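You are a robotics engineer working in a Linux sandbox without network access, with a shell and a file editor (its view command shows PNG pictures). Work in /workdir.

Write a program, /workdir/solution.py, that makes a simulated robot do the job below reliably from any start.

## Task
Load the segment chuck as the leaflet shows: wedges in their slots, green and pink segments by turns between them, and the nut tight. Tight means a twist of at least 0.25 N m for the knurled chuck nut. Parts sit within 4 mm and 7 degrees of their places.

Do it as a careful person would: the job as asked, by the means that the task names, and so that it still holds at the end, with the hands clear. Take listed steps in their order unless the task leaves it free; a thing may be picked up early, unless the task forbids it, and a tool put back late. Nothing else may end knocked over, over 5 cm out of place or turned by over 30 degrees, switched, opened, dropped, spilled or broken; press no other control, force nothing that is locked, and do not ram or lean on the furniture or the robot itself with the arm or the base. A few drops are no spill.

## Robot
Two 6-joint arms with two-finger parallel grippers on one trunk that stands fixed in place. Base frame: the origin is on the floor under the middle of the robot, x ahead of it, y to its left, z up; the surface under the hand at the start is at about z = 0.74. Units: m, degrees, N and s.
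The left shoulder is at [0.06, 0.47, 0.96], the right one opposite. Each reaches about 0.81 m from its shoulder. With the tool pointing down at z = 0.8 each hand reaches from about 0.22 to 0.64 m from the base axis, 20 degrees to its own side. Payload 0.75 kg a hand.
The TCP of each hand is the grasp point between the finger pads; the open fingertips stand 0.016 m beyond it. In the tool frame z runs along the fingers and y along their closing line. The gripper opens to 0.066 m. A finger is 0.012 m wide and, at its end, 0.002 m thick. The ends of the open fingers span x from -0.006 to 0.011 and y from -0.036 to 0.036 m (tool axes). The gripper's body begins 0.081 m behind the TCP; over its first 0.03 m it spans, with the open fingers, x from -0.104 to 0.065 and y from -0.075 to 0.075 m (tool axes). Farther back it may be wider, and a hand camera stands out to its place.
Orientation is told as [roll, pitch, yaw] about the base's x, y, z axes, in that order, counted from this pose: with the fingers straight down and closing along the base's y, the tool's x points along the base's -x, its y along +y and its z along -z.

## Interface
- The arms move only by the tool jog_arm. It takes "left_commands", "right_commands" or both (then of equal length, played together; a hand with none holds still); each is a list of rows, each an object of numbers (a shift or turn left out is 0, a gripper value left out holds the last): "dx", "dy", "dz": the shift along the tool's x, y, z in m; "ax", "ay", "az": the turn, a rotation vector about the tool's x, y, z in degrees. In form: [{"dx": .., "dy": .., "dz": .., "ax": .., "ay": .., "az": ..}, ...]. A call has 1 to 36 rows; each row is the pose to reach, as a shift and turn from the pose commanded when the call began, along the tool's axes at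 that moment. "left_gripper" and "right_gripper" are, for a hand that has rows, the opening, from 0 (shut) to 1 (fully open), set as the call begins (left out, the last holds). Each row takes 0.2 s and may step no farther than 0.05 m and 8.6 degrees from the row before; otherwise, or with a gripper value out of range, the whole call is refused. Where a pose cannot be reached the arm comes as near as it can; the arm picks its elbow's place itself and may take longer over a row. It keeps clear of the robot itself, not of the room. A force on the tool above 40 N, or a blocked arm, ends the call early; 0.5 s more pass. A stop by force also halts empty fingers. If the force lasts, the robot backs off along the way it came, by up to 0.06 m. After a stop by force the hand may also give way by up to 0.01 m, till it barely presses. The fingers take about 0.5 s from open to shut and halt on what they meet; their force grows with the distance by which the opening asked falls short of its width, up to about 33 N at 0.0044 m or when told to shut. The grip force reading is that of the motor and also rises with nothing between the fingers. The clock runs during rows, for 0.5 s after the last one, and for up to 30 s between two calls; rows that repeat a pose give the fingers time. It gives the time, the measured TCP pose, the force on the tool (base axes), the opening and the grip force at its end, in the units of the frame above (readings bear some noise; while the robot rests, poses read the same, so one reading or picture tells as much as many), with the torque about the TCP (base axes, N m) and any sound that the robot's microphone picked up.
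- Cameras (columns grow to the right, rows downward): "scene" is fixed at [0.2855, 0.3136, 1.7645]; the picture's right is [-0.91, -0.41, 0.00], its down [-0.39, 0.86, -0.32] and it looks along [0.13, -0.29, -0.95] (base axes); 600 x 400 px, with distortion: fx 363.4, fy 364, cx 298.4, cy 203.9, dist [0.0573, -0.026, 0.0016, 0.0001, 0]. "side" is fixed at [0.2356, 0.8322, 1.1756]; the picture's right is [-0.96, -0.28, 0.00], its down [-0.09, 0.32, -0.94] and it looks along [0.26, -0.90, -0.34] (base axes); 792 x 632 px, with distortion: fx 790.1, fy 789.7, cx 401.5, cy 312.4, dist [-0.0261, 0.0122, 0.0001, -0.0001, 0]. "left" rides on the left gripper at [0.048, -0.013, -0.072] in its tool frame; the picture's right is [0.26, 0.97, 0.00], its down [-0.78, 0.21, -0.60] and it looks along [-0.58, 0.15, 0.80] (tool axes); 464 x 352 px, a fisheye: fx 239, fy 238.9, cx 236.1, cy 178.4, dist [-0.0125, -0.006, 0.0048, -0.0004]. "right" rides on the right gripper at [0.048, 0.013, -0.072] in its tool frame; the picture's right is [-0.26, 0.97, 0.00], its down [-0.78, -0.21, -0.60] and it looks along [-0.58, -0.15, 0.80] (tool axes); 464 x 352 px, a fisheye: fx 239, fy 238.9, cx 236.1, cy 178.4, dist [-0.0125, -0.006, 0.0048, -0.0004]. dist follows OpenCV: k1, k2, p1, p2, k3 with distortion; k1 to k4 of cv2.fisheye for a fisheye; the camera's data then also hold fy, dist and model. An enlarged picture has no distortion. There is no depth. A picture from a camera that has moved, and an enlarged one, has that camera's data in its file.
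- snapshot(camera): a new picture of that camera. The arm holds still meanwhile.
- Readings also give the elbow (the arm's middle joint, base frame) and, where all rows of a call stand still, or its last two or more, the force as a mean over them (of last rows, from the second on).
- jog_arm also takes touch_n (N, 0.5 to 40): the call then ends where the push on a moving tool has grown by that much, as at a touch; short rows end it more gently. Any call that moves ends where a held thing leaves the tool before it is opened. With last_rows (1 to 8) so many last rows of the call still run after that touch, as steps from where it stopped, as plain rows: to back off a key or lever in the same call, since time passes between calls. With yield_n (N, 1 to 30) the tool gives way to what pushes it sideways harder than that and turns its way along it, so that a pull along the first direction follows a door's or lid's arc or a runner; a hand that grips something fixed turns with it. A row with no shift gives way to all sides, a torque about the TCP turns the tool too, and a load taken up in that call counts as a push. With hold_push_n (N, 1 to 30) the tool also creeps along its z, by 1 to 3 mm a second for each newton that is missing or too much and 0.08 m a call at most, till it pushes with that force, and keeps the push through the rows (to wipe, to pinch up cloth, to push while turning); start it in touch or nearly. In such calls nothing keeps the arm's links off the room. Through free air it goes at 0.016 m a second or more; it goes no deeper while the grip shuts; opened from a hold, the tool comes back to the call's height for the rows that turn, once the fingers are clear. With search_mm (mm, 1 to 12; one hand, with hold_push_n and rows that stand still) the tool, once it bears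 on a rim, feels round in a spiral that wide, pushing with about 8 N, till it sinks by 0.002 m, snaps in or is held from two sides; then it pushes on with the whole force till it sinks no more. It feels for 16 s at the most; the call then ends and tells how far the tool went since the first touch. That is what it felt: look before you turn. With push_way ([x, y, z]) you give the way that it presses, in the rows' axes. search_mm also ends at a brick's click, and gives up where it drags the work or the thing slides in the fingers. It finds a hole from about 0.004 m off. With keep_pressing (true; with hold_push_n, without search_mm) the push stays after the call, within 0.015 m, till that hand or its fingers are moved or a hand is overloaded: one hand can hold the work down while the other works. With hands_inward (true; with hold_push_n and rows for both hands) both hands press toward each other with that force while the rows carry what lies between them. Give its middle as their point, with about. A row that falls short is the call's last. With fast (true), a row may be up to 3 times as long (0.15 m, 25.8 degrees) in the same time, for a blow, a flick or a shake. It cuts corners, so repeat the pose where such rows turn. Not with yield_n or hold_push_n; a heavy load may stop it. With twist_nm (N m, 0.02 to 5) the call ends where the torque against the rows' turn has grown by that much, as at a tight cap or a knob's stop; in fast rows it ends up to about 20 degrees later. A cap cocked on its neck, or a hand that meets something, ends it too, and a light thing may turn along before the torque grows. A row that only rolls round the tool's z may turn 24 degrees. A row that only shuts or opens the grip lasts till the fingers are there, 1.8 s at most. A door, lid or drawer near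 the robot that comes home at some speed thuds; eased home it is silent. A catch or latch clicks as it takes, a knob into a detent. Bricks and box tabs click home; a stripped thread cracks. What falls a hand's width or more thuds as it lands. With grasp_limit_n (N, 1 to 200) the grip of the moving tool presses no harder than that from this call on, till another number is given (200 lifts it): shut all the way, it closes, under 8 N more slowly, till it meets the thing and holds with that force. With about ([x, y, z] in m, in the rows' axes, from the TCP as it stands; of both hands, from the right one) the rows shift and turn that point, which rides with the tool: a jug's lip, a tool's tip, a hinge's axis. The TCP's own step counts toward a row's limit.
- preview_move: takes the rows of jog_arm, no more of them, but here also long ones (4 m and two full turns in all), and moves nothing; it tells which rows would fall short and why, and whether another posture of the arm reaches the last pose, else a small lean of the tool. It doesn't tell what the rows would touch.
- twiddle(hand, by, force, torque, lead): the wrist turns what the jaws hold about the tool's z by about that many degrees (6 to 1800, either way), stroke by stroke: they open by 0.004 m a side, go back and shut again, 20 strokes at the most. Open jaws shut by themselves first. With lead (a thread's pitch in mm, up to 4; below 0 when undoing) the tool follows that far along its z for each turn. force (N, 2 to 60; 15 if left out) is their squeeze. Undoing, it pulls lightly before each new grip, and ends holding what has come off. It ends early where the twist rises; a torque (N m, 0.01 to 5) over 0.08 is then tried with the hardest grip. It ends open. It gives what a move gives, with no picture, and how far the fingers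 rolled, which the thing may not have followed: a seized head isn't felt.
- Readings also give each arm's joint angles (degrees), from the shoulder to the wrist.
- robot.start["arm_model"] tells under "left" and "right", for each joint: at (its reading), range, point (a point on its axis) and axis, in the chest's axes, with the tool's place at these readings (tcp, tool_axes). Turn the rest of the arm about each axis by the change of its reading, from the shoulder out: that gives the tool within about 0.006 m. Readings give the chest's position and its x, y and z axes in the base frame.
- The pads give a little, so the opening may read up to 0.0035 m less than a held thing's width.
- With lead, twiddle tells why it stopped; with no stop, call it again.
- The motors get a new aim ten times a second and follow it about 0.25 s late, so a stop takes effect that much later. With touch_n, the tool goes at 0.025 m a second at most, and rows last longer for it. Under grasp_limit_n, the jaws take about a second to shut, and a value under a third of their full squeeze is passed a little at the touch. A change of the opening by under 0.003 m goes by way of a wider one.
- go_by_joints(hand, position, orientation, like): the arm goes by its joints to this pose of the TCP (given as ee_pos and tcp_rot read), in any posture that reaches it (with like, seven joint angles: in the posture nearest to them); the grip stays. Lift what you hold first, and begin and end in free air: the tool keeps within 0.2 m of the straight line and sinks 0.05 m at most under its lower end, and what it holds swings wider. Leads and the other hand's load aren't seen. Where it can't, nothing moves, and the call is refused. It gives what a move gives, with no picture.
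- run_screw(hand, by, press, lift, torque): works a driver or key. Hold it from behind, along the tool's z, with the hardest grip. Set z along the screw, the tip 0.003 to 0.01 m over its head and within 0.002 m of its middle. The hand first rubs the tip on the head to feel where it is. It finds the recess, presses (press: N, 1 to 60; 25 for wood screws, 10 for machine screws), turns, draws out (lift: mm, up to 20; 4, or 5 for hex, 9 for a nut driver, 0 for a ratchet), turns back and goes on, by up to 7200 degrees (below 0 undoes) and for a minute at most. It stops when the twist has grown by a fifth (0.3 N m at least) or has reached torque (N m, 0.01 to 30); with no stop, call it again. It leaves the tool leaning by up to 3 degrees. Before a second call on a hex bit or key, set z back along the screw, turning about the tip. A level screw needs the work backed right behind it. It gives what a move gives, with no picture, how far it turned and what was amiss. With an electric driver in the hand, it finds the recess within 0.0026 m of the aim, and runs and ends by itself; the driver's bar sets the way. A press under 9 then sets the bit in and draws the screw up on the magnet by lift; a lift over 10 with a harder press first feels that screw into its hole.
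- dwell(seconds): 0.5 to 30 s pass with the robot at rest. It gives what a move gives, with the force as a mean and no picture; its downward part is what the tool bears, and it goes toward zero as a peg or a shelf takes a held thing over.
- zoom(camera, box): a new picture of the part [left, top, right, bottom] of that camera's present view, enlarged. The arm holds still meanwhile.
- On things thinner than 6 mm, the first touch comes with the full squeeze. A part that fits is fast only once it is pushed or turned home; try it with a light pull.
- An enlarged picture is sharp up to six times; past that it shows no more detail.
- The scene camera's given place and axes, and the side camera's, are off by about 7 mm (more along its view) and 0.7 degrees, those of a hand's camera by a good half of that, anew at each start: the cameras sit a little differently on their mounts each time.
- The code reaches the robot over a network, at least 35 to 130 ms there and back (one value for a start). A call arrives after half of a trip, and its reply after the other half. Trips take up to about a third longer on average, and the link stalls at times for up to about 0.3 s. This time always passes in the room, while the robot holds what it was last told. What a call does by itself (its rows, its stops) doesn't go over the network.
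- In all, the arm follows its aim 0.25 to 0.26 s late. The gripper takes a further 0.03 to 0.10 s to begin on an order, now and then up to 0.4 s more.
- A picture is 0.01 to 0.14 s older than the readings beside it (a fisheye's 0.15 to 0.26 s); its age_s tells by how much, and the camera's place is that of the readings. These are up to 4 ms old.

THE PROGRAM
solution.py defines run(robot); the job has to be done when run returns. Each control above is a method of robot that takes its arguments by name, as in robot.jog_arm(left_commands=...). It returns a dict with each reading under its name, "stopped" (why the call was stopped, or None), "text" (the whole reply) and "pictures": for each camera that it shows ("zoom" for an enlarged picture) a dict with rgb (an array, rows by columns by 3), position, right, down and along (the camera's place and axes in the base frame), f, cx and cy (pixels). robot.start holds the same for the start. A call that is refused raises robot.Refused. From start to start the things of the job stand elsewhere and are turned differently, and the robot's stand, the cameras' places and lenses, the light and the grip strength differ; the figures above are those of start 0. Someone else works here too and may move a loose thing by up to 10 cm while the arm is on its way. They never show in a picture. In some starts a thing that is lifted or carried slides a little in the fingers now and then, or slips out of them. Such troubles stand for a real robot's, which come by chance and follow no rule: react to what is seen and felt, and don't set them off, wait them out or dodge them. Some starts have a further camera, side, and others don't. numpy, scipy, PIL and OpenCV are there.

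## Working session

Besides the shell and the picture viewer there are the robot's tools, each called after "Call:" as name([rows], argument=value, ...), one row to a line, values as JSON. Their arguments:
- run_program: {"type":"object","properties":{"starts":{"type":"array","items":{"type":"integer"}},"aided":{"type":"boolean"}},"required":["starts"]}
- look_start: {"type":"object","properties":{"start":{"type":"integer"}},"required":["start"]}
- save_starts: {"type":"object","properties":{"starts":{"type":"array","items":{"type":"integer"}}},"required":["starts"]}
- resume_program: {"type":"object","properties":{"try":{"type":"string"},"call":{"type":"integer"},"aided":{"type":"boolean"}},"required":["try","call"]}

Start 0 reads:
t: 0.0
left_ee_pos: [0.283, 0.0602, 1.0639]
left_tcp_rot: [1.1, 0.6, -0.3]
left_force: [0.5, 0.8, 0.6]
left_moment: [-0.04, -0.01, -0.01]
left_finger_gap: 0.0663
left_grip_force: 0.0
left_joint angles: [61.4, 23.9, 0.0, 55.8, 0.0, 101.6, 61.1]
left_elbow: [0.1442, 0.3144, 1.2089]
right_ee_pos: [0.3044, -0.1798, 1.0662]
right_tcp_rot: [-0.9, 0.7, 0.2]
right_force: [0.3, -0.1, 0.5]
right_moment: [0.04, -0.02, 0.05]
right_finger_gap: 0.0662
right_grip_force: 0.1
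right_joint angles: [49.9, 4.7, 0.0, 83.1, 0.0, 93.4, 49.6]
right_elbow: [0.1144, -0.4044, 1.2546]
chest position: [-0.0001, -0.0001, 0.9601]
chest axes: [[1.0, 0.0, 0.0], [0.0, 1.0, 0.0], [0.0, 0.0, 1.0]]
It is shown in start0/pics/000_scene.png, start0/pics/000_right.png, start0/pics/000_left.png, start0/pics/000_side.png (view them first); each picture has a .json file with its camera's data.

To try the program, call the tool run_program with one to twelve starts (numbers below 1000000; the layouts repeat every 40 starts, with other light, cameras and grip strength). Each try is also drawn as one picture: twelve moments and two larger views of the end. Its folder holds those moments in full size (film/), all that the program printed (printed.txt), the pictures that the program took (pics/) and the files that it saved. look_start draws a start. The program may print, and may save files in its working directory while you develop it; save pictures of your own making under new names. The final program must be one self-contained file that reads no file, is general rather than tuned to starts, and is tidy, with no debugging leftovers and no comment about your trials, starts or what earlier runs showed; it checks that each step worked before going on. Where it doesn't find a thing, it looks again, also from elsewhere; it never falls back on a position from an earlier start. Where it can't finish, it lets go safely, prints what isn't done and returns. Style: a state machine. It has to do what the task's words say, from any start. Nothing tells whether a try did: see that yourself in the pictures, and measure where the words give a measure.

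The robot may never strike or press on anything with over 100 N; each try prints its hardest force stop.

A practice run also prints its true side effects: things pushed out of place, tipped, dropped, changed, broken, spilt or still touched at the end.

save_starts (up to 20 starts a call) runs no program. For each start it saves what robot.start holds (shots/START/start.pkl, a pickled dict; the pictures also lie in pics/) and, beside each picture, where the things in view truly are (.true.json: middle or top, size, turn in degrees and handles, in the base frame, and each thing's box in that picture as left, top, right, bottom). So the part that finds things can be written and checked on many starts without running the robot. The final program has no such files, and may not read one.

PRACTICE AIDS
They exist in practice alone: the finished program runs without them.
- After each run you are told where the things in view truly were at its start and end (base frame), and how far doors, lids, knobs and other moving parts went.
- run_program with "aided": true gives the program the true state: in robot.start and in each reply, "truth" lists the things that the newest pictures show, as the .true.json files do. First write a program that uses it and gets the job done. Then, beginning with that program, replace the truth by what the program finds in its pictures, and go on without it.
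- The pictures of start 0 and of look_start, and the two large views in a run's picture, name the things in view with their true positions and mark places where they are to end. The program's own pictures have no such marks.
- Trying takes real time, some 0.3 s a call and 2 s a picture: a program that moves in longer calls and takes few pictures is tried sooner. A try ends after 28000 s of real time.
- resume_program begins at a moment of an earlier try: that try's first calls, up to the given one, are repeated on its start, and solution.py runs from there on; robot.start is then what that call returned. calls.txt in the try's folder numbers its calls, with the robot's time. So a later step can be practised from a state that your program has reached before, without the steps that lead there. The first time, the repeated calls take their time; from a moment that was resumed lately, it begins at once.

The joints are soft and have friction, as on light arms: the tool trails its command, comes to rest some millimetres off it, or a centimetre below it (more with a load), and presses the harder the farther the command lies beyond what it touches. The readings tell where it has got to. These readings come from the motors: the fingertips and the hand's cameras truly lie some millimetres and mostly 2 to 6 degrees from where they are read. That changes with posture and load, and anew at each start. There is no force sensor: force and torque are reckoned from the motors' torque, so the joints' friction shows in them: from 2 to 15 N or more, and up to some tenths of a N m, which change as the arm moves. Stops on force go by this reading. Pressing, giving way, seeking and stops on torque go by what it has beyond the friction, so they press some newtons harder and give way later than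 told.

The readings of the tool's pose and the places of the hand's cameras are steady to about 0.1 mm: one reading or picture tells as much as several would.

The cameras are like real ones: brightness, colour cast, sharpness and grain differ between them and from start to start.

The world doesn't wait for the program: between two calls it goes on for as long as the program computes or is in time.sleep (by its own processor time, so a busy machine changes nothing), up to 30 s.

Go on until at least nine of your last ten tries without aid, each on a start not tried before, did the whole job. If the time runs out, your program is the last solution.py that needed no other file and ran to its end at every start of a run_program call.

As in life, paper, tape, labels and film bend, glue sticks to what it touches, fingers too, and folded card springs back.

```bash
cd /workdir; ls -laR . | head -50; cat start0/pics/*.json; nproc; free -g; python3 --version; pip list 2>/dev/null
```

```text
.:
total 16
drwxr-xr-x  4 agent agent 4096 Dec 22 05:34 .
drwxr-xr-x 22 root  root  4096 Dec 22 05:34 ..
drwxr-xr-x  2 agent agent 4096 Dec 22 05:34 pics
drwxr-xr-x  3 agent agent 4096 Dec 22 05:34 start0

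./pics:
total 8
drwxr-xr-x 2 agent agent 4096 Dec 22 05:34 .
drwxr-xr-x 4 agent agent 4096 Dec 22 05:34 ..

./start0:
total 12
drwxr-xr-x 3 agent agent 4096 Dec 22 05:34 .
drwxr-xr-x 4 agent agent 4096 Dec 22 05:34 ..
drwxr-xr-x 2 agent agent 4096 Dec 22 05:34 pics

./start0/pics:
total 1396
drwxr-xr-x 2 agent agent   4096 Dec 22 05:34 .
drwxr-xr-x 3 agent agent   4096 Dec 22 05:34 ..
-rw-r--r-- 1 agent agent    273 Jan  1  1970 000_left.json
-rw-r--r-- 1 agent agent 240124 Jan  1  1970 000_left.png
-rw-r--r-- 1 agent agent    275 Jan  1  1970 000_right.json
-rw-r--r-- 1 agent agent 223591 Jan  1  1970 000_right.png
-rw-r--r-- 1 agent agent    276 Jan  1  1970 000_scene.json
-rw-r--r-- 1 agent agent 330190 Jan  1  1970 000_scene.png
-rw-r--r-- 1 agent agent    278 Jan  1  1970 000_side.json
-rw-r--r-- 1 agent agent 606067 Jan  1  1970 000_side.png
{"position": [0.2351, 0.0459, 1.1371], "right": [-0.2516, 0.9676, 0.0201], "down": [0.7829, 0.1912, 0.592], "along": [0.569, 0.1647, -0.8057], "f": 239.0, "cx": 236.1, "cy": 178.4, "fy": 238.9, "dist": [-0.0125, -0.006, 0.0048, -0.0004], "model": "fisheye", "age_s": 0.197}{"position": [0.2565, -0.1651, 1.1387], "right": [0.2524, 0.9674, -0.02], "down": [0.7839, -0.1924, 0.5903], "along": [0.5672, -0.1647, -0.807], "f": 239.0, "cx": 236.1, "cy": 178.4, "fy": 238.9, "dist": [-0.0125, -0.006, 0.0048, -0.0004], "model": "fisheye", "age_s": 0.195}{"position": [0.2855, 0.3136, 1.7645], "right": [-0.9101, -0.4144, 0.0], "down": [-0.3922, 0.8612, -0.3232], "along": [0.1339, -0.2941, -0.9463], "f": 363.4, "cx": 298.4, "cy": 203.9, "fy": 364.0, "dist": [0.0573, -0.026, 0.0016, 0.0001, 0], "model": "radial", "age_s": 0.019}{"position": [0.2356, 0.8322, 1.1756], "right": [-0.9606, -0.2778, 0.0], "down": [-0.0935, 0.3233, -0.9417], "along":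 [0.2616, -0.9046, -0.3365], "f": 790.1, "cx": 401.5, "cy": 312.4, "fy": 789.7, "dist": [-0.0261, 0.0122, 0.0001, -0.0001, 0], "model": "radial", "age_s": 0.037}2
               total        used        free      shared  buff/cache   available
Mem:               3           0           3           0           0           3
Swap:              0           0           0
Python 3.13.15
```

View /workdir/start0/pics/000_scene.png

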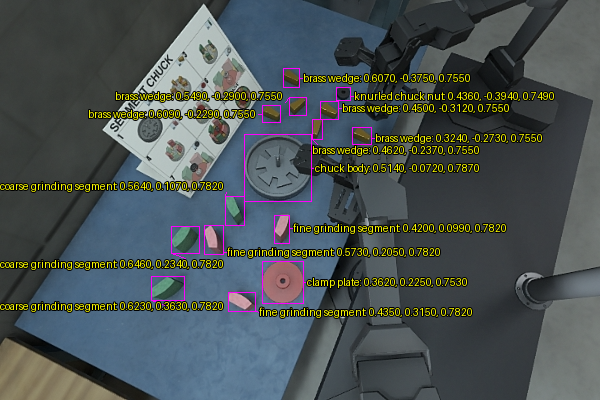

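View /workdir/start0/pics/000_right.png

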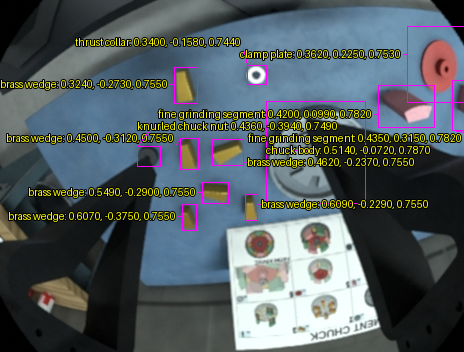

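View /workdir/start0/pics/000_left.png

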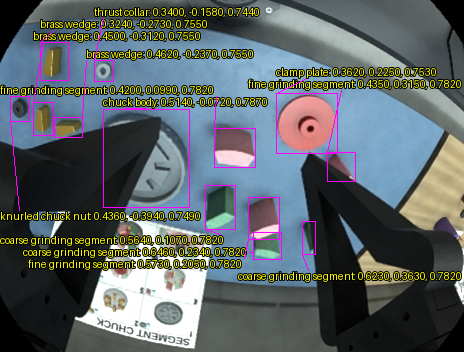

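View /workdir/start0/pics/000_side.png

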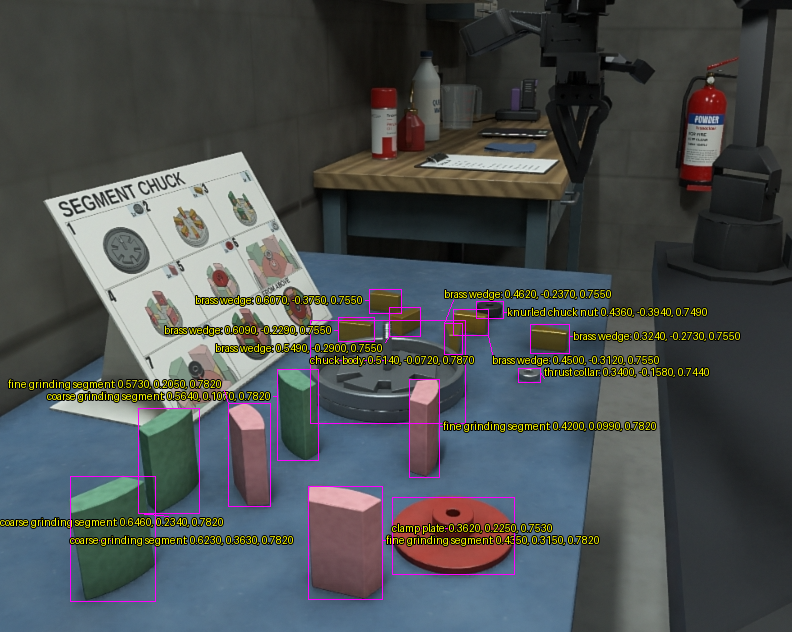

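Call:
save_starts(starts=[0,1,2,3,4,5,6,7,8,9,10,11,12,13,14,15,16,17,18,19])

```text
shots/0: start.pkl, pics/000_scene.true.json, pics/000_right.true.json, pics/000_left.true.json, pics/000_side.true.json
shots/1: start.pkl, pics/000_scene.true.json, pics/000_right.true.json, pics/000_left.true.json, pics/000_side.true.json
shots/2: start.pkl, pics/000_scene.true.json, pics/000_right.true.json, pics/000_left.true.json, pics/000_side.true.json
shots/3: start.pkl, pics/000_scene.true.json, pics/000_right.true.json, pics/000_left.true.json, pics/000_side.true.json
shots/4: start.pkl, pics/000_scene.true.json, pics/000_right.true.json, pics/000_left.true.json, pics/000_side.true.json
shots/5: start.pkl, pics/000_scene.true.json, pics/000_right.true.json, pics/000_left.true.json, pics/000_side.true.json
shots/6: start.pkl, pics/000_scene.true.json, pics/000_right.true.json, pics/000_left.true.json, pics/000_side.true.json
shots/7: start.pkl, pics/000_scene.true.json, pics/000_right.true.json, pics/000_left.true.json, pics/000_side.true.json
shots/8: start.pkl, pics/000_scene.true.json, pics/000_right.true.json, pics/000_left.true.json, pics/000_side.true.json
shots/9: start.pkl, pics/000_scene.true.json, pics/000_right.true.json, pics/000_left.true.json, pics/000_side.true.json
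shots/10: start.pkl, pics/000_scene.true.json, pics/000_right.true.json, pics/000_left.true.json, pics/000_side.true.json
shots/11: start.pkl, pics/000_scene.true.json, pics/000_right.true.json, pics/000_left.true.json, pics/000_side.true.json
shots/12: start.pkl, pics/000_scene.true.json, pics/000_right.true.json, pics/000_left.true.json, pics/000_side.true.json
shots/13: start.pkl, pics/000_scene.true.json, pics/000_right.true.json, pics/000_left.true.json, pics/000_side.true.json
shots/14: start.pkl, pics/000_scene.true.json, pics/000_right.true.json, pics/000_left.true.json, pics/000_side.true.json
shots/15: start.pkl, pics/000_scene.true.json, pics/000_right.true.json, pics/000_left.true.json, pics/000_side.true.json
shots/16: start.pkl, pics/000_scene.true.json, pics/000_right.true.json, pics/000_left.true.json, pics/000_side.true.json
shots/17: start.pkl, pics/000_scene.true.json, pics/000_right.true.json, pics/000_left.true.json, pics/000_side.true.json
shots/18: start.pkl, pics/000_scene.true.json, pics/000_right.true.json, pics/000_left.true.json, pics/000_side.true.json
shots/19: start.pkl, pics/000_scene.true.json, pics/000_right.true.json, pics/000_left.true.json, pics/000_side.true.json
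```

```bash
cd /workdir; ls shots shots/0 shots/0/pics; cat shots/0/pics/*scene*true.json; python3 -c "
import pickle,pprint
d=pickle.load(open('shots/0/start.pkl','rb'))
for k,v in d.items():
    if k=='pictures':
        for c,p in v.items(): print(c,{a:(b if a!='rgb' else b.shape) for a,b in p.items()})
    else: print(k,repr(v))
"; python3 -c "import numpy,scipy,cv2,PIL;print(numpy.__version__,scipy.__version__,cv2.__version__,PIL.__version__)"; python3 -c "import matplotlib"; python3 -c "import torch"; which gcc g++
```

```text
shots:
0
1
10
11
12
13
14
15
16
17
18
19
2
3
4
5
6
7
8
9

shots/0:
pics
start.pkl

shots/0/pics:
000_left.json
000_left.png
000_left.true.json
000_right.json
000_right.png
000_right.true.json
000_scene.json
000_scene.png
000_scene.true.json
000_side.json
000_side.png
000_side.true.json
{"time_s": 0.0, "things": [{"name": "chuck body", "centre": [0.514, -0.072, 0.787], "size": [0.2, 0.2, 0.094], "yaw": -78.0, "tilt": 0, "foot_top_z": [0.74, 0.834], "box": [244, 134, 311, 201]}, {"name": "brass wedge", "centre": [0.609, -0.229, 0.755], "size": [0.051, 0.027, 0.03], "yaw": -8.0, "tilt": 0, "foot_top_z": [0.74, 0.77], "box": [262, 105, 280, 122]}, {"name": "coarse grinding segment", "centre": [0.564, 0.107, 0.782], "size": [0.026, 0.064, 0.085], "yaw": 49.0, "tilt": 0, "foot_top_z": [0.74, 0.825], "box": [225, 196, 244, 225]}, {"name": "brass wedge", "centre": [0.549, -0.29, 0.755], "size": [0.051, 0.027, 0.03], "yaw": 63.0, "tilt": 0, "foot_top_z": [0.74, 0.77], "box": [289, 97, 306, 115]}, {"name": "fine grinding segment", "centre": [0.42, 0.099, 0.782], "size": [0.026, 0.064, 0.085], "yaw": -175.0, "tilt": 0, "foot_top_z": [0.74, 0.825], "box": [274, 215, 289, 243]}, {"name": "brass wedge", "centre": [0.607, -0.375, 0.755], "size": [0.051, 0.027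, 0.03], "yaw": -11.0, "tilt": 0, "foot_top_z": [0.74, 0.77], "box": [283, 68, 299, 87]}, {"name": "coarse grinding segment", "centre": [0.646, 0.234, 0.782], "size": [0.026, 0.064, 0.085], "yaw": 171.0, "tilt": 0, "foot_top_z": [0.74, 0.825], "box": [171, 226, 199, 253]}, {"name": "brass wedge", "centre": [0.462, -0.237, 0.755], "size": [0.051, 0.027, 0.03], "yaw": -76.0, "tilt": 0, "foot_top_z": [0.74, 0.77], "box": [312, 119, 322, 139]}, {"name": "fine grinding segment", "centre": [0.573, 0.205, 0.782], "size": [0.026, 0.064, 0.085], "yaw": -137.0, "tilt": 0, "foot_top_z": [0.74, 0.825], "box": [204, 225, 223, 254]}, {"name": "brass wedge", "centre": [0.45, -0.312, 0.755], "size": [0.051, 0.027, 0.03], "yaw": -11.0, "tilt": 0, "foot_top_z": [0.74, 0.77], "box": [320, 101, 338, 119]}, {"name": "coarse grinding segment", "centre": [0.623, 0.363, 0.782], "size": [0.026, 0.064, 0.085], "yaw": 153.0, "tilt": 0, "foot_top_z": [0.74, 0.825], "box": [151, 276, 184, 300]}, {"name": "brass wedge", "centre": [0.324, -0.273, 0.755], "size": [0.051, 0.027, 0.03], "yaw": -10.0, "tilt": 0, "foot_top_z": [0.74, 0.77], "box": [352, 127, 371, 144]}, {"name": "fine grinding segment", "centre": [0.435, 0.315, 0.782], "size": [0.026, 0.064, 0.085], "yaw": -93.0, "tilt": 0, "foot_top_z": [0.74, 0.825], "box": [228, 292, 255, 311]}, {"name": "clamp plate", "centre": [0.362, 0.225, 0.753], "size": [0.112, 0.112, 0.026], "yaw": 177.0, "tilt": 0, "foot_top_z": [0.74, 0.766], "box": [262, 261, 303, 303]}, {"name": "thrust collar", "centre": [0.34, -0.158, 0.744], "size": [0.029, 0.03, 0.009], "yaw": 49.0, "tilt": 0, "foot_top_z": [0.74, 0.749]}, {"name": "knurled chuck nut", "centre": [0.436, -0.394, 0.749], "size": [0.042, 0.042, 0.019], "yaw": 60.0, "tilt": 0, "foot_top_z": [0.74, 0.759], "box":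 [336, 87, 350, 100]}]}stopped None
text 't: 0.0\nleft_ee_pos: [0.283, 0.0602, 1.0639]\nleft_tcp_rot: [1.1, 0.6, -0.3]\nleft_force: [0.5, 0.8, 0.6]\nleft_moment: [-0.04, -0.01, -0.01]\nleft_finger_gap: 0.0663\nleft_grip_force: 0.0\nleft_joint angles: [61.4, 23.9, 0.0, 55.8, 0.0, 101.6, 61.1]\nleft_elbow: [0.1442, 0.3144, 1.2089]\nright_ee_pos: [0.3044, -0.1798, 1.0662]\nright_tcp_rot: [-0.9, 0.7, 0.2]\nright_force: [0.3, -0.1, 0.5]\nright_moment: [0.04, -0.02, 0.05]\nright_finger_gap: 0.0662\nright_grip_force: 0.1\nright_joint angles: [49.9, 4.7, 0.0, 83.1, 0.0, 93.4, 49.6]\nright_elbow: [0.1144, -0.4044, 1.2546]\nchest position: [-0.0001, -0.0001, 0.9601]\nchest axes: [[1.0, 0.0, 0.0], [0.0, 1.0, 0.0], [0.0, 0.0, 1.0]]'
t 0.0
left_ee_pos [0.283, 0.0602, 1.0639]
left_tcp_rot [1.1, 0.6, -0.3]
left_force [0.5, 0.8, 0.6]
left_moment [-0.04, -0.01, -0.01]
left_finger_gap 0.0663
left_grip_force 0.0
left_joint angles [61.4, 23.9, 0.0, 55.8, 0.0, 101.6, 61.1]
left_elbow [0.1442, 0.3144, 1.2089]
right_ee_pos [0.3044, -0.1798, 1.0662]
right_tcp_rot [-0.9, 0.7, 0.2]
right_force [0.3, -0.1, 0.5]
right_moment [0.04, -0.02, 0.05]
right_finger_gap 0.0662
right_grip_force 0.1
right_joint angles [49.9, 4.7, 0.0, 83.1, 0.0, 93.4, 49.6]
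right_elbow [0.1144, -0.4044, 1.2546]
chest position [-0.0001, -0.0001, 0.9601]
chest axes [[1.0, 0.0, 0.0], [0.0, 1.0, 0.0], [0.0, 0.0, 1.0]]
scene {'position': array([0.2855, 0.3136, 1.7645]), 'right': array([-0.9101, -0.4144,  0.    ]), 'down': array([-0.3922,  0.8612, -0.3232]), 'along': array([ 0.1339, -0.2941, -0.9463]), 'f': 363.4, 'cx': 298.4, 'cy': 203.9, 'fy': 364.0, 'dist': array([ 0.0573, -0.026 ,  0.0016,  0.0001,  0.    ]), 'model': 'radial', 'age_s': 0.019, 'rgb': (400, 600, 3)}
right {'position': array([ 0.2565, -0.1651,  1.1387]), 'right': array([ 0.2524,  0.9674, -0.02  ]), 'down': array([ 0.7839, -0.1924,  0.5903]), 'along': array([ 0.5672, -0.1647, -0.807 ]), 'f': 239.0, 'cx': 236.1, 'cy': 178.4, 'fy': 238.9, 'dist': array([-0.0125, -0.006 ,  0.0048, -0.0004]), 'model': 'fisheye', 'age_s': 0.195, 'rgb': (352, 464, 3)}
left {'position': array([0.2351, 0.0459, 1.1371]), 'right': array([-0.2516,  0.9676,  0.0201]), 'down': array([0.7829, 0.1912, 0.592 ]), 'along': array([ 0.569 ,  0.1647, -0.8057]), 'f': 239.0, 'cx': 236.1, 'cy': 178.4, 'fy': 238.9, 'dist': array([-0.0125, -0.006 ,  0.0048, -0.0004]), 'model': 'fisheye', 'age_s': 0.197, 'rgb': (352, 464, 3)}
side {'position': array([0.2356, 0.8322, 1.1756]), 'right': array([-0.9606, -0.2778,  0.    ]), 'down': array([-0.0935,  0.3233, -0.9417]), 'along': array([ 0.2616, -0.9046, -0.3365]), 'f': 790.1, 'cx': 401.5, 'cy': 312.4, 'fy': 789.7, 'dist': array([-0.0261,  0.0122,  0.0001, -0.0001,  0.    ]), 'model': 'radial', 'age_s': 0.037, 'rgb': (632, 792, 3)}
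arm_model {'left': {'at': [61.44, 23.88, 0.0, 55.83, 0.03, 101.61, 61.15], 'range': [[-175.0, 175.0], [-104.0, 70.0], [0.0, 0.0], [2.0, 178.0], [-175.0, 175.0], [-105.0, 126.0], [-175.0, 175.0]], 'point': [[0.06, 0.47, -0.0481], [0.06, 0.47, 0.0], [0.06, 0.47, 0.0], [0.1441, 0.3155, 0.2502], [0.2382, 0.1426, 0.2859], [0.2852, 0.0562, 0.3038], [0.284, 0.0583, 0.1991]], 'axis': [[0.0, 0.0, -1.0], [0.8783, 0.478, 0.0], [0.0, 0.0, 0.0], [0.8783, 0.478, 0.0], [-0.4703, 0.8642, -0.1786], [0.8784, 0.4779, -0.0006], [0.0116, -0.02, 0.9997]], 'slides': [False, False, False, False, False, False, False], 'tcp': [0.283, 0.0602, 0.1041], 'tool_axes': [[-0.9999, 0.0044, 0.0109], [0.0046, 0.9998, 0.02], [-0.0108, 0.02, -0.9997]]}, 'right': {'at': [49.87, 4.66, 0.0, 83.13, 0.04, 93.39, 49.61], 'range': [[-175.0, 175.0], [-104.0, 70.0], [0.0, 0.0], [2.0, 178.0], [-175.0, 175.0], [-105.0, 126.0], [-175.0, 175.0]], 'point': [[0.06, -0.47, -0.048], [0.06, -0.47, 0.0], [0.06, -0.47, 0.0], [0.114, -0.406, 0.2942], [0.2428, -0.2532, 0.3019], [0.3072, -0.1768, 0.3058], [0.3058, -0.1784, 0.201]], 'axis': [[0.0, 0.0, 1.0], [-0.7645, 0.6446, 0.0], [0.0, 0.0, 0.0], [-0.7645, 0.6446, 0.0], [0.6441, 0.764, 0.0387], [-0.7645, 0.6446, 0.0006], [-0.0137, -0.0153, -0.9998]], 'slides': [False, False, False, False, False, False, False], 'tcp': [0.3045, -0.1799, 0.1061], 'tool_axes': [[-0.9999, -0.0036, 0.013], [-0.0038, 0.9999, -0.0153], [-0.0129, -0.0153, -0.9998]]}}
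2.3.5 1.16.1 4.12.0 12.3.0Traceback (most recent call last):
  File "<string>", line 1, in <module>
    import matplotlib
ModuleNotFoundError: No module named 'matplotlib'
Traceback (most recent call last):
  File "<string>", line 1, in <module>
    import torch
ModuleNotFoundError: No module named 'torch'
which: no gcc in (/usr/local/sbin:/usr/local/bin:/usr/sbin:/usr/bin:/sbin:/bin)
which: no g++ in (/usr/local/sbin:/usr/local/bin:/usr/sbin:/usr/bin:/sbin:/bin)
```

Call:
save_starts(starts=[20,21,22,23,24,25,26,27,28,29,30,31,32,33,34,35,36,37,38,39])

```text
shots/20: start.pkl, pics/000_scene.true.json, pics/000_right.true.json, pics/000_left.true.json, pics/000_side.true.json
shots/21: start.pkl, pics/000_scene.true.json, pics/000_right.true.json, pics/000_left.true.json, pics/000_side.true.json
shots/22: start.pkl, pics/000_scene.true.json, pics/000_right.true.json, pics/000_left.true.json, pics/000_side.true.json
shots/23: start.pkl, pics/000_scene.true.json, pics/000_right.true.json, pics/000_left.true.json, pics/000_side.true.json
shots/24: start.pkl, pics/000_scene.true.json, pics/000_right.true.json, pics/000_left.true.json, pics/000_side.true.json
shots/25: start.pkl, pics/000_scene.true.json, pics/000_right.true.json, pics/000_left.true.json, pics/000_side.true.json
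shots/26: start.pkl, pics/000_scene.true.json, pics/000_right.true.json, pics/000_left.true.json, pics/000_side.true.json
shots/27: start.pkl, pics/000_scene.true.json, pics/000_right.true.json, pics/000_left.true.json, pics/000_side.true.json
shots/28: start.pkl, pics/000_scene.true.json, pics/000_right.true.json, pics/000_left.true.json, pics/000_side.true.json
shots/29: start.pkl, pics/000_scene.true.json, pics/000_right.true.json, pics/000_left.true.json, pics/000_side.true.json
shots/30: start.pkl, pics/000_scene.true.json, pics/000_right.true.json, pics/000_left.true.json, pics/000_side.true.json
shots/31: start.pkl, pics/000_scene.true.json, pics/000_right.true.json, pics/000_left.true.json, pics/000_side.true.json
shots/32: start.pkl, pics/000_scene.true.json, pics/000_right.true.json, pics/000_left.true.json, pics/000_side.true.json
shots/33: start.pkl, pics/000_scene.true.json, pics/000_right.true.json, pics/000_left.true.json, pics/000_side.true.json
shots/34: start.pkl, pics/000_scene.true.json, pics/000_right.true.json, pics/000_left.true.json, pics/000_side.true.json
shots/35: start.pkl, pics/000_scene.true.json, pics/000_right.true.json, pics/000_left.true.json, pics/000_side.true.json
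shots/36: start.pkl, pics/000_scene.true.json, pics/000_right.true.json, pics/000_left.true.json, pics/000_side.true.json
shots/37: start.pkl, pics/000_scene.true.json, pics/000_right.true.json, pics/000_left.true.json, pics/000_side.true.json
shots/38: start.pkl, pics/000_scene.true.json, pics/000_right.true.json, pics/000_left.true.json, pics/000_side.true.json
shots/39: start.pkl, pics/000_scene.true.json, pics/000_right.true.json, pics/000_left.true.json, pics/000_side.true.json
```

```bash
cd /workdir; cat > solution.py <<'E'
from PIL import Image
def run(robot):
    print(dir(robot))
    for n,(c,b) in enumerate([('side',[40,140,340,430]),('side',[50,200,200,320]),('side',[160,170,300,290]),('side',[120,260,260,410]),('side',[220,210,340,350]),('scene',[100,0,280,200]),('side',[300,300,480,440]),('scene',[230,120,330,210]),('side',[380,470,530,590]),('side',[440,270,600,400]),('scene',[250,55,380,155]),('right',[220,210,390,350])]):
        r=robot.zoom(camera=c,box=b)
        p=r['pictures']['zoom']
        print(n,c,b,{a:(v if a!='rgb' else v.shape) for a,v in p.items()}, r.get('t'))
    print(r['text'])
E
```

```text
(no output)
```

Call:
run_program(starts=[0], aided=true)

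```text
start 0: the program ran to its end; ended at 1 s after 12 calls; force stops 0; side effects: none; picture: runs/003_start0/film.png
truly, at the start (base frame, m): chuck body middle [0.514, -0.072, 0.787], turned -78.0 degrees; brass wedge middle [0.609, -0.229, 0.755], turned -8.0 degrees; coarse grinding segment middle [0.564, 0.107, 0.782], turned 49.0 degrees; brass wedge middle [0.549, -0.29, 0.755], turned 63.0 degrees; fine grinding segment middle [0.42, 0.099, 0.782], turned -175.0 degrees; brass wedge middle [0.607, -0.375, 0.755], turned -11.0 degrees; coarse grinding segment middle [0.646, 0.234, 0.782], turned 171.0 degrees; brass wedge middle [0.462, -0.237, 0.755], turned -76.0 degrees; fine grinding segment middle [0.573, 0.205, 0.782], turned -137.0 degrees; brass wedge middle [0.45, -0.312, 0.755], turned -11.0 degrees; coarse grinding segment middle [0.623, 0.363, 0.782], turned 153.0 degrees; brass wedge middle [0.324, -0.273, 0.755], turned -10.0 degrees; fine grinding segment middle [0.435, 0.315, 0.782], turned -93.0 degrees; clamp plate middle [0.362, 0.225, 0.753], turned 177.0 degrees; thrust collar middle [0.34, -0.158, 0.744], turned 49.0 degrees; knurled chuck nut middle [0.436, -0.394, 0.749], turned 60.0 degrees
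truly, at the end (base frame, m): chuck body middle [0.514, -0.072, 0.787], turned -78.0 degrees; brass wedge middle [0.609, -0.229, 0.755], turned -8.0 degrees; coarse grinding segment middle [0.564, 0.107, 0.782], turned 49.0 degrees; brass wedge middle [0.549, -0.29, 0.755], turned 63.0 degrees; fine grinding segment middle [0.42, 0.099, 0.782], turned -175.0 degrees; brass wedge middle [0.607, -0.375, 0.755], turned -11.0 degrees; coarse grinding segment middle [0.646, 0.234, 0.782], turned 171.0 degrees; brass wedge middle [0.462, -0.237, 0.755], turned -76.0 degrees; fine grinding segment middle [0.573, 0.205, 0.782], turned -137.0 degrees; brass wedge middle [0.45, -0.312, 0.755], turned -11.0 degrees; coarse grinding segment middle [0.623, 0.363, 0.782], turned 153.0 degrees; brass wedge middle [0.324, -0.273, 0.755], turned -10.0 degrees; fine grinding segment middle [0.435, 0.315, 0.782], turned -93.0 degrees; clamp plate middle [0.362, 0.225, 0.753], turned 177.0 degrees; thrust collar middle [0.34, -0.158, 0.744], turned 49.0 degrees; knurled chuck nut middle [0.436, -0.394, 0.749], turned 60.0 degrees
, 'along': array([ 0.2616, -0.9046, -0.3365]), 'f': 3319.2, 'cx': 1286.6, 'cy': 220.7, 'age_s': 0.031, 'rgb': (632, 792, 3)} None
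4 side [220, 210, 340, 350] {'position': array([0.2356, 0.8322, 1.1756]), 'right': array([-0.9606, -0.2778,  0.    ]), 'down': array([-0.0935,  0.3233, -0.9417]), 'along': array([ 0.2616, -0.9046, -0.3365]), 'f': 3560.9, 'cx': 944.3, 'cy': 462.6, 'age_s': 0.024, 'rgb': (632, 792, 3)} None
5 scene [100, 0, 280, 200] {'position': array([0.2855, 0.3136, 1.7645]), 'right': array([-0.9101, -0.4144,  0.    ]), 'down': array([-0.3922,  0.8612, -0.3232]), 'along': array([ 0.1339, -0.2941, -0.9463]), 'f': 729.6, 'cx': 514.5, 'cy': 403.5, 'age_s': 0.042, 'rgb': (396, 600, 3)} None
6 side [300, 300, 480, 440] {'position': array([0.2356, 0.8322, 1.1756]), 'right': array([-0.9606, -0.2778,  0.    ]), 'down': array([-0.0935,  0.3233, -0.9417]), 'along': array([ 0.2616, -0.9046, -0.3365]), 'f': 3473.1, 'cx': 446.4, 'cy': 62.6, 'age_s': 0.031, 'rgb': (632, 792, 3)} None
7 scene [230, 120, 330, 210] {'position': array([0.2855, 0.3136, 1.7645]), 'right': array([-0.9101, -0.4144,  0.    ]), 'down': array([-0.3922,  0.8612, -0.3232]), 'along': array([ 0.1339, -0.2941, -0.9463]), 'f': 1602.3, 'cx': 380.8, 'cy': 368.7, 'age_s': 0.039, 'rgb': (396, 600, 3)} None
8 side [380, 470, 530, 590] {'position': array([0.2356, 0.8322, 1.1756]), 'right': array([-0.9606, -0.2778,  0.    ]), 'down': array([-0.0935,  0.3233, -0.9417]), 'along': array([ 0.2616, -0.9046, -0.3365]), 'f': 4133.7, 'cx': 114.9, 'cy': -826.0, 'age_s': 0.027, 'rgb': (632, 792, 3)} None
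9 side [440, 270, 600, 400] {'position': array([0.2356, 0.8322, 1.1756]), 'right': array([-0.9606, -0.2778,  0.    ]), 'down': array([-0.0935,  0.3233, -0.9417]), 'along': array([ 0.2616, -0.9046, -0.3365]), 'f': 3833.2, 'cx': -179.9, 'cy': 206.1, 'age_s': 0.031, 'rgb': (632, 792, 3)} None
10 scene [250, 55, 380, 155] {'position': array([0.2855, 0.3136, 1.7645]), 'right': array([-0.9101, -0.4144,  0.    ]), 'down': array([-0.3922,  0.8612, -0.3232]), 'along': array([ 0.1339, -0.2941, -0.9463]), 'f': 1453.1, 'cx': 233.9, 'cy': 590.2, 'age_s': 0.039, 'rgb': (396, 600, 3)} None
11 right [220, 210, 390, 350] {'position': array([ 0.2565, -0.1651,  1.1387]), 'right': array([ 0.2524,  0.9674, -0.0199]), 'down': array([ 0.7839, -0.1924,  0.5903]), 'along': array([ 0.5672, -0.1646, -0.8069]), 'f': 432.3, 'cx': 35.6, 'cy': -35.8, 'age_s': 0.208, 'rgb': (464, 464, 3)} None
1.81 times; it has an f, cx and cy of its own
```

```bash
cd /workdir; ls -R runs | head -60; cat runs/003_start0/calls.txt; head -c 1500 runs/003_start0/printed.txt; tail -n 5 runs/003_start0/printed.txt
```

```text
runs:
003_start0

runs/003_start0:
calls.txt
film
film.png
pics
printed.txt
solution.py

runs/003_start0/film:
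00_0s.png
01_0s.png
02_0s.png
03_0s.png
04_0s.png
05_0s.png
06_1s.png
07_1s.png
08_1s.png
09_1s.png
10_1s.png
11_1s.png

runs/003_start0/pics:
000_left.json
000_left.png
000_right.json
000_right.png
000_scene.json
000_scene.png
000_side.json
000_side.png
001_zoom.json
001_zoom.png
002_zoom.json
002_zoom.png
003_zoom.json
003_zoom.png
004_zoom.json
004_zoom.png
005_zoom.json
005_zoom.png
006_zoom.json
006_zoom.png
007_zoom.json
007_zoom.png
008_zoom.json
008_zoom.png
009_zoom.json
009_zoom.png
010_zoom.json
010_zoom.png
011_zoom.json
011_zoom.png
012_zoom.json
012_zoom.png
1 0.1 s zoom
2 0.1 s zoom
3 0.2 s zoom
4 0.3 s zoom
5 0.3 s zoom
6 0.4 s zoom
7 0.5 s zoom
8 0.5 s zoom
9 0.6 s zoom
10 0.7 s zoom
11 0.7 s zoom
12 0.8 s zoom
['Refused', '__class__', '__delattr__', '__dict__', '__dir__', '__doc__', '__eq__', '__firstlineno__', '__format__', '__ge__', '__getattr__', '__getattribute__', '__getstate__', '__gt__', '__hash__', '__init__', '__init_subclass__', '__le__', '__lt__', '__module__', '__ne__', '__new__', '__reduce__', '__reduce_ex__', '__repr__', '__setattr__', '__sizeof__', '__static_attributes__', '__str__', '__subclasshook__', '__weakref__', '_answer', '_n', 'start']
0 side [40, 140, 340, 430] {'position': array([0.2356, 0.8322, 1.1756]), 'right': array([-0.9606, -0.2778,  0.    ]), 'down': array([-0.0935,  0.3233, -0.9417]), 'along': array([ 0.2616, -0.9046, -0.3365]), 'f': 1712.1, 'cx': 856.6, 'cy': 375.9, 'age_s': 0.03, 'rgb': (632, 792, 3)} None
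1 side [50, 200, 200, 320] {'position': array([0.2356, 0.8322, 1.1756]), 'right': array([-0.9606, -0.2778,  0.    ]), 'down': array([-0.0935,  0.3233, -0.9417]), 'along': array([ 0.2616, -0.9046, -0.3365]), 'f': 4132.5, 'cx': 1847.6, 'cy': 591.6, 'age_s': 0.024, 'rgb': (632, 792, 3)} None
2 side [160, 170, 300, 290] {'position': array([0.2356, 0.8322, 1.1756]), 'right': array([-0.9606, -0.2778,  0.    ]), 'down': array([-0.0935,  0.3233, -0.9417]), 'along': array([ 0.2616, -0.9046, -0.3365]), 'f': 4145.0, 'cx': 1297.5, 'cy': 749.7, 'age_s': 0.027, 'rgb': (632, 792, 3)} None
3 side [120, 260, 260, 410] {'position': array([0.2356, 0.8322, 1.1756]), 'right': array([-0.9606, -0.2778,  0.    ]), 'down': array([-0.0935,  0.3233, -0.9417]), 'along': ar8 side [380, 470, 530, 590] {'position': array([0.2356, 0.8322, 1.1756]), 'right': array([-0.9606, -0.2778,  0.    ]), 'down': array([-0.0935,  0.3233, -0.9417]), 'along': array([ 0.2616, -0.9046, -0.3365]), 'f': 4133.7, 'cx': 114.9, 'cy': -826.0, 'age_s': 0.027, 'rgb': (632, 792, 3)} None
9 side [440, 270, 600, 400] {'position': array([0.2356, 0.8322, 1.1756]), 'right': array([-0.9606, -0.2778,  0.    ]), 'down': array([-0.0935,  0.3233, -0.9417]), 'along': array([ 0.2616, -0.9046, -0.3365]), 'f': 3833.2, 'cx': -179.9, 'cy': 206.1, 'age_s': 0.031, 'rgb': (632, 792, 3)} None
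10 scene [250, 55, 380, 155] {'position': array([0.2855, 0.3136, 1.7645]), 'right': array([-0.9101, -0.4144,  0.    ]), 'down': array([-0.3922,  0.8612, -0.3232]), 'along': array([ 0.1339, -0.2941, -0.9463]), 'f': 1453.1, 'cx': 233.9, 'cy': 590.2, 'age_s': 0.039, 'rgb': (396, 600, 3)} None
11 right [220, 210, 390, 350] {'position': array([ 0.2565, -0.1651,  1.1387]), 'right': array([ 0.2524,  0.9674, -0.0199]), 'down': array([ 0.7839, -0.1924,  0.5903]), 'along': array([ 0.5672, -0.1646, -0.8069]), 'f': 432.3, 'cx': 35.6, 'cy': -35.8, 'age_s': 0.208, 'rgb': (464, 464, 3)} None
1.81 times; it has an f, cx and cy of its own
```

View /workdir/runs/003_start0/pics/001_zoom.png

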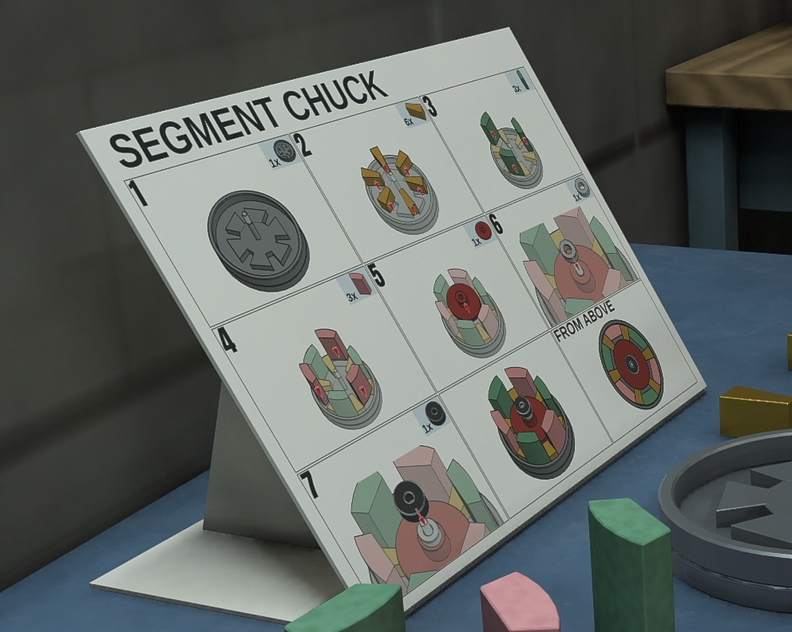

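View /workdir/runs/003_start0/pics/007_zoom.png

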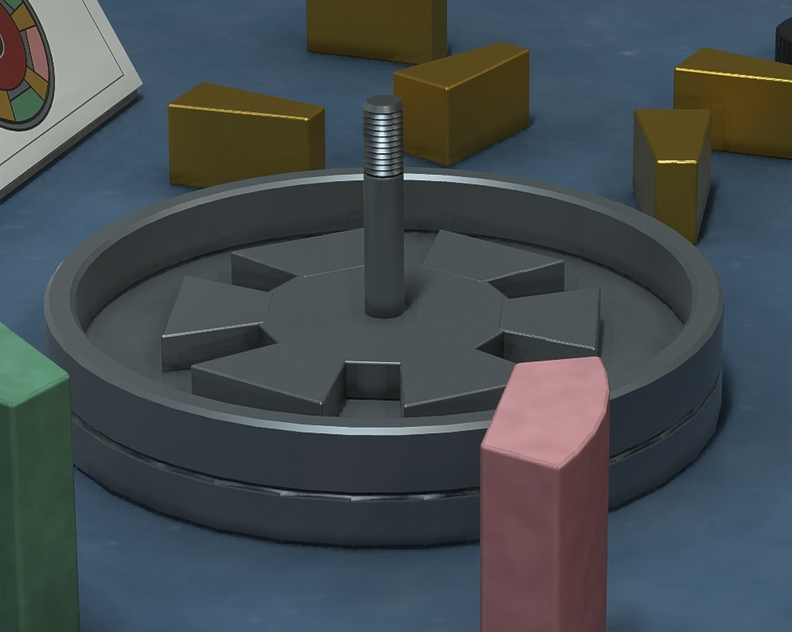

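View /workdir/runs/003_start0/pics/008_zoom.png

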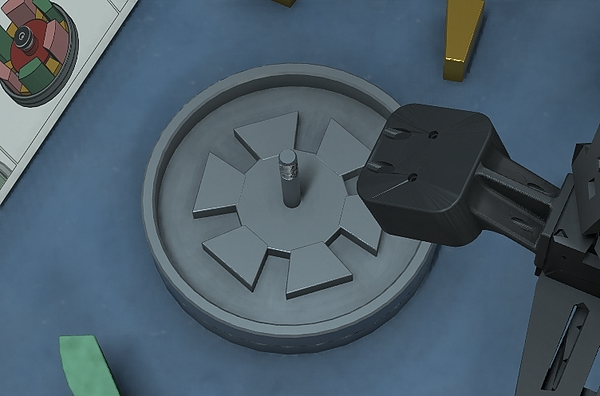

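View /workdir/runs/003_start0/pics/010_zoom.png

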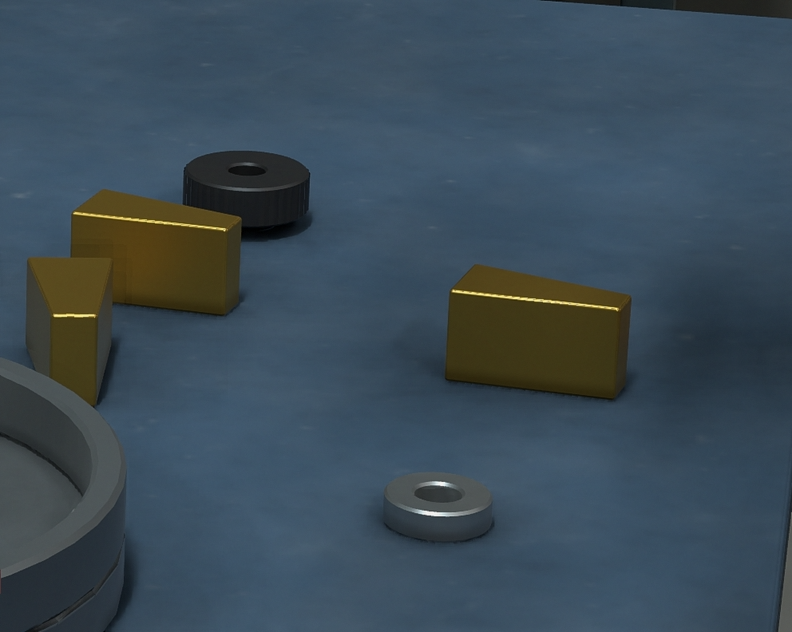

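View /workdir/runs/003_start0/pics/003_zoom.png

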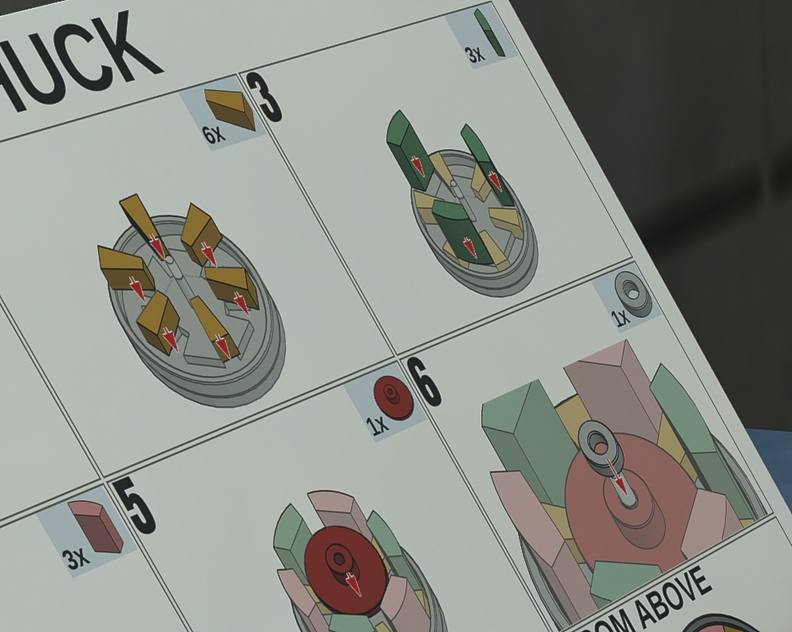

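View /workdir/runs/003_start0/pics/004_zoom.png

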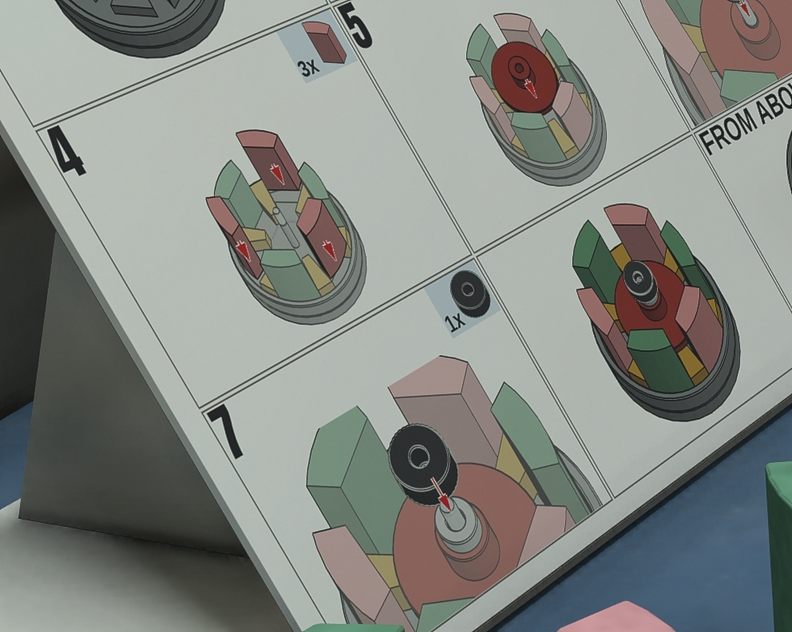

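View /workdir/runs/003_start0/pics/012_zoom.png

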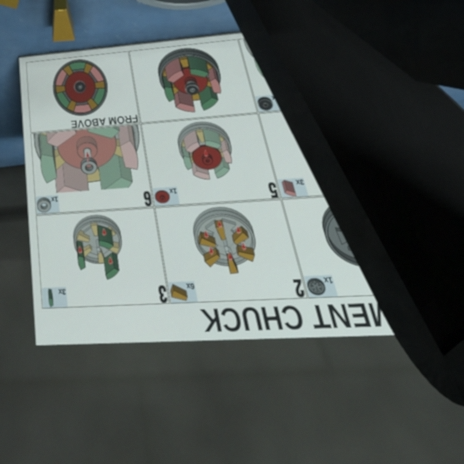

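View /workdir/runs/003_start0/pics/009_zoom.png

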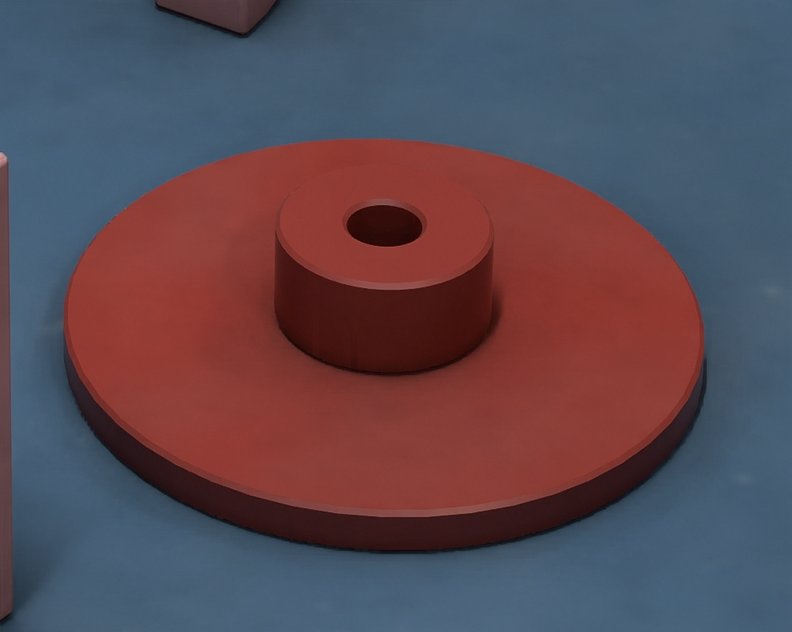

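View /workdir/runs/003_start0/film.png

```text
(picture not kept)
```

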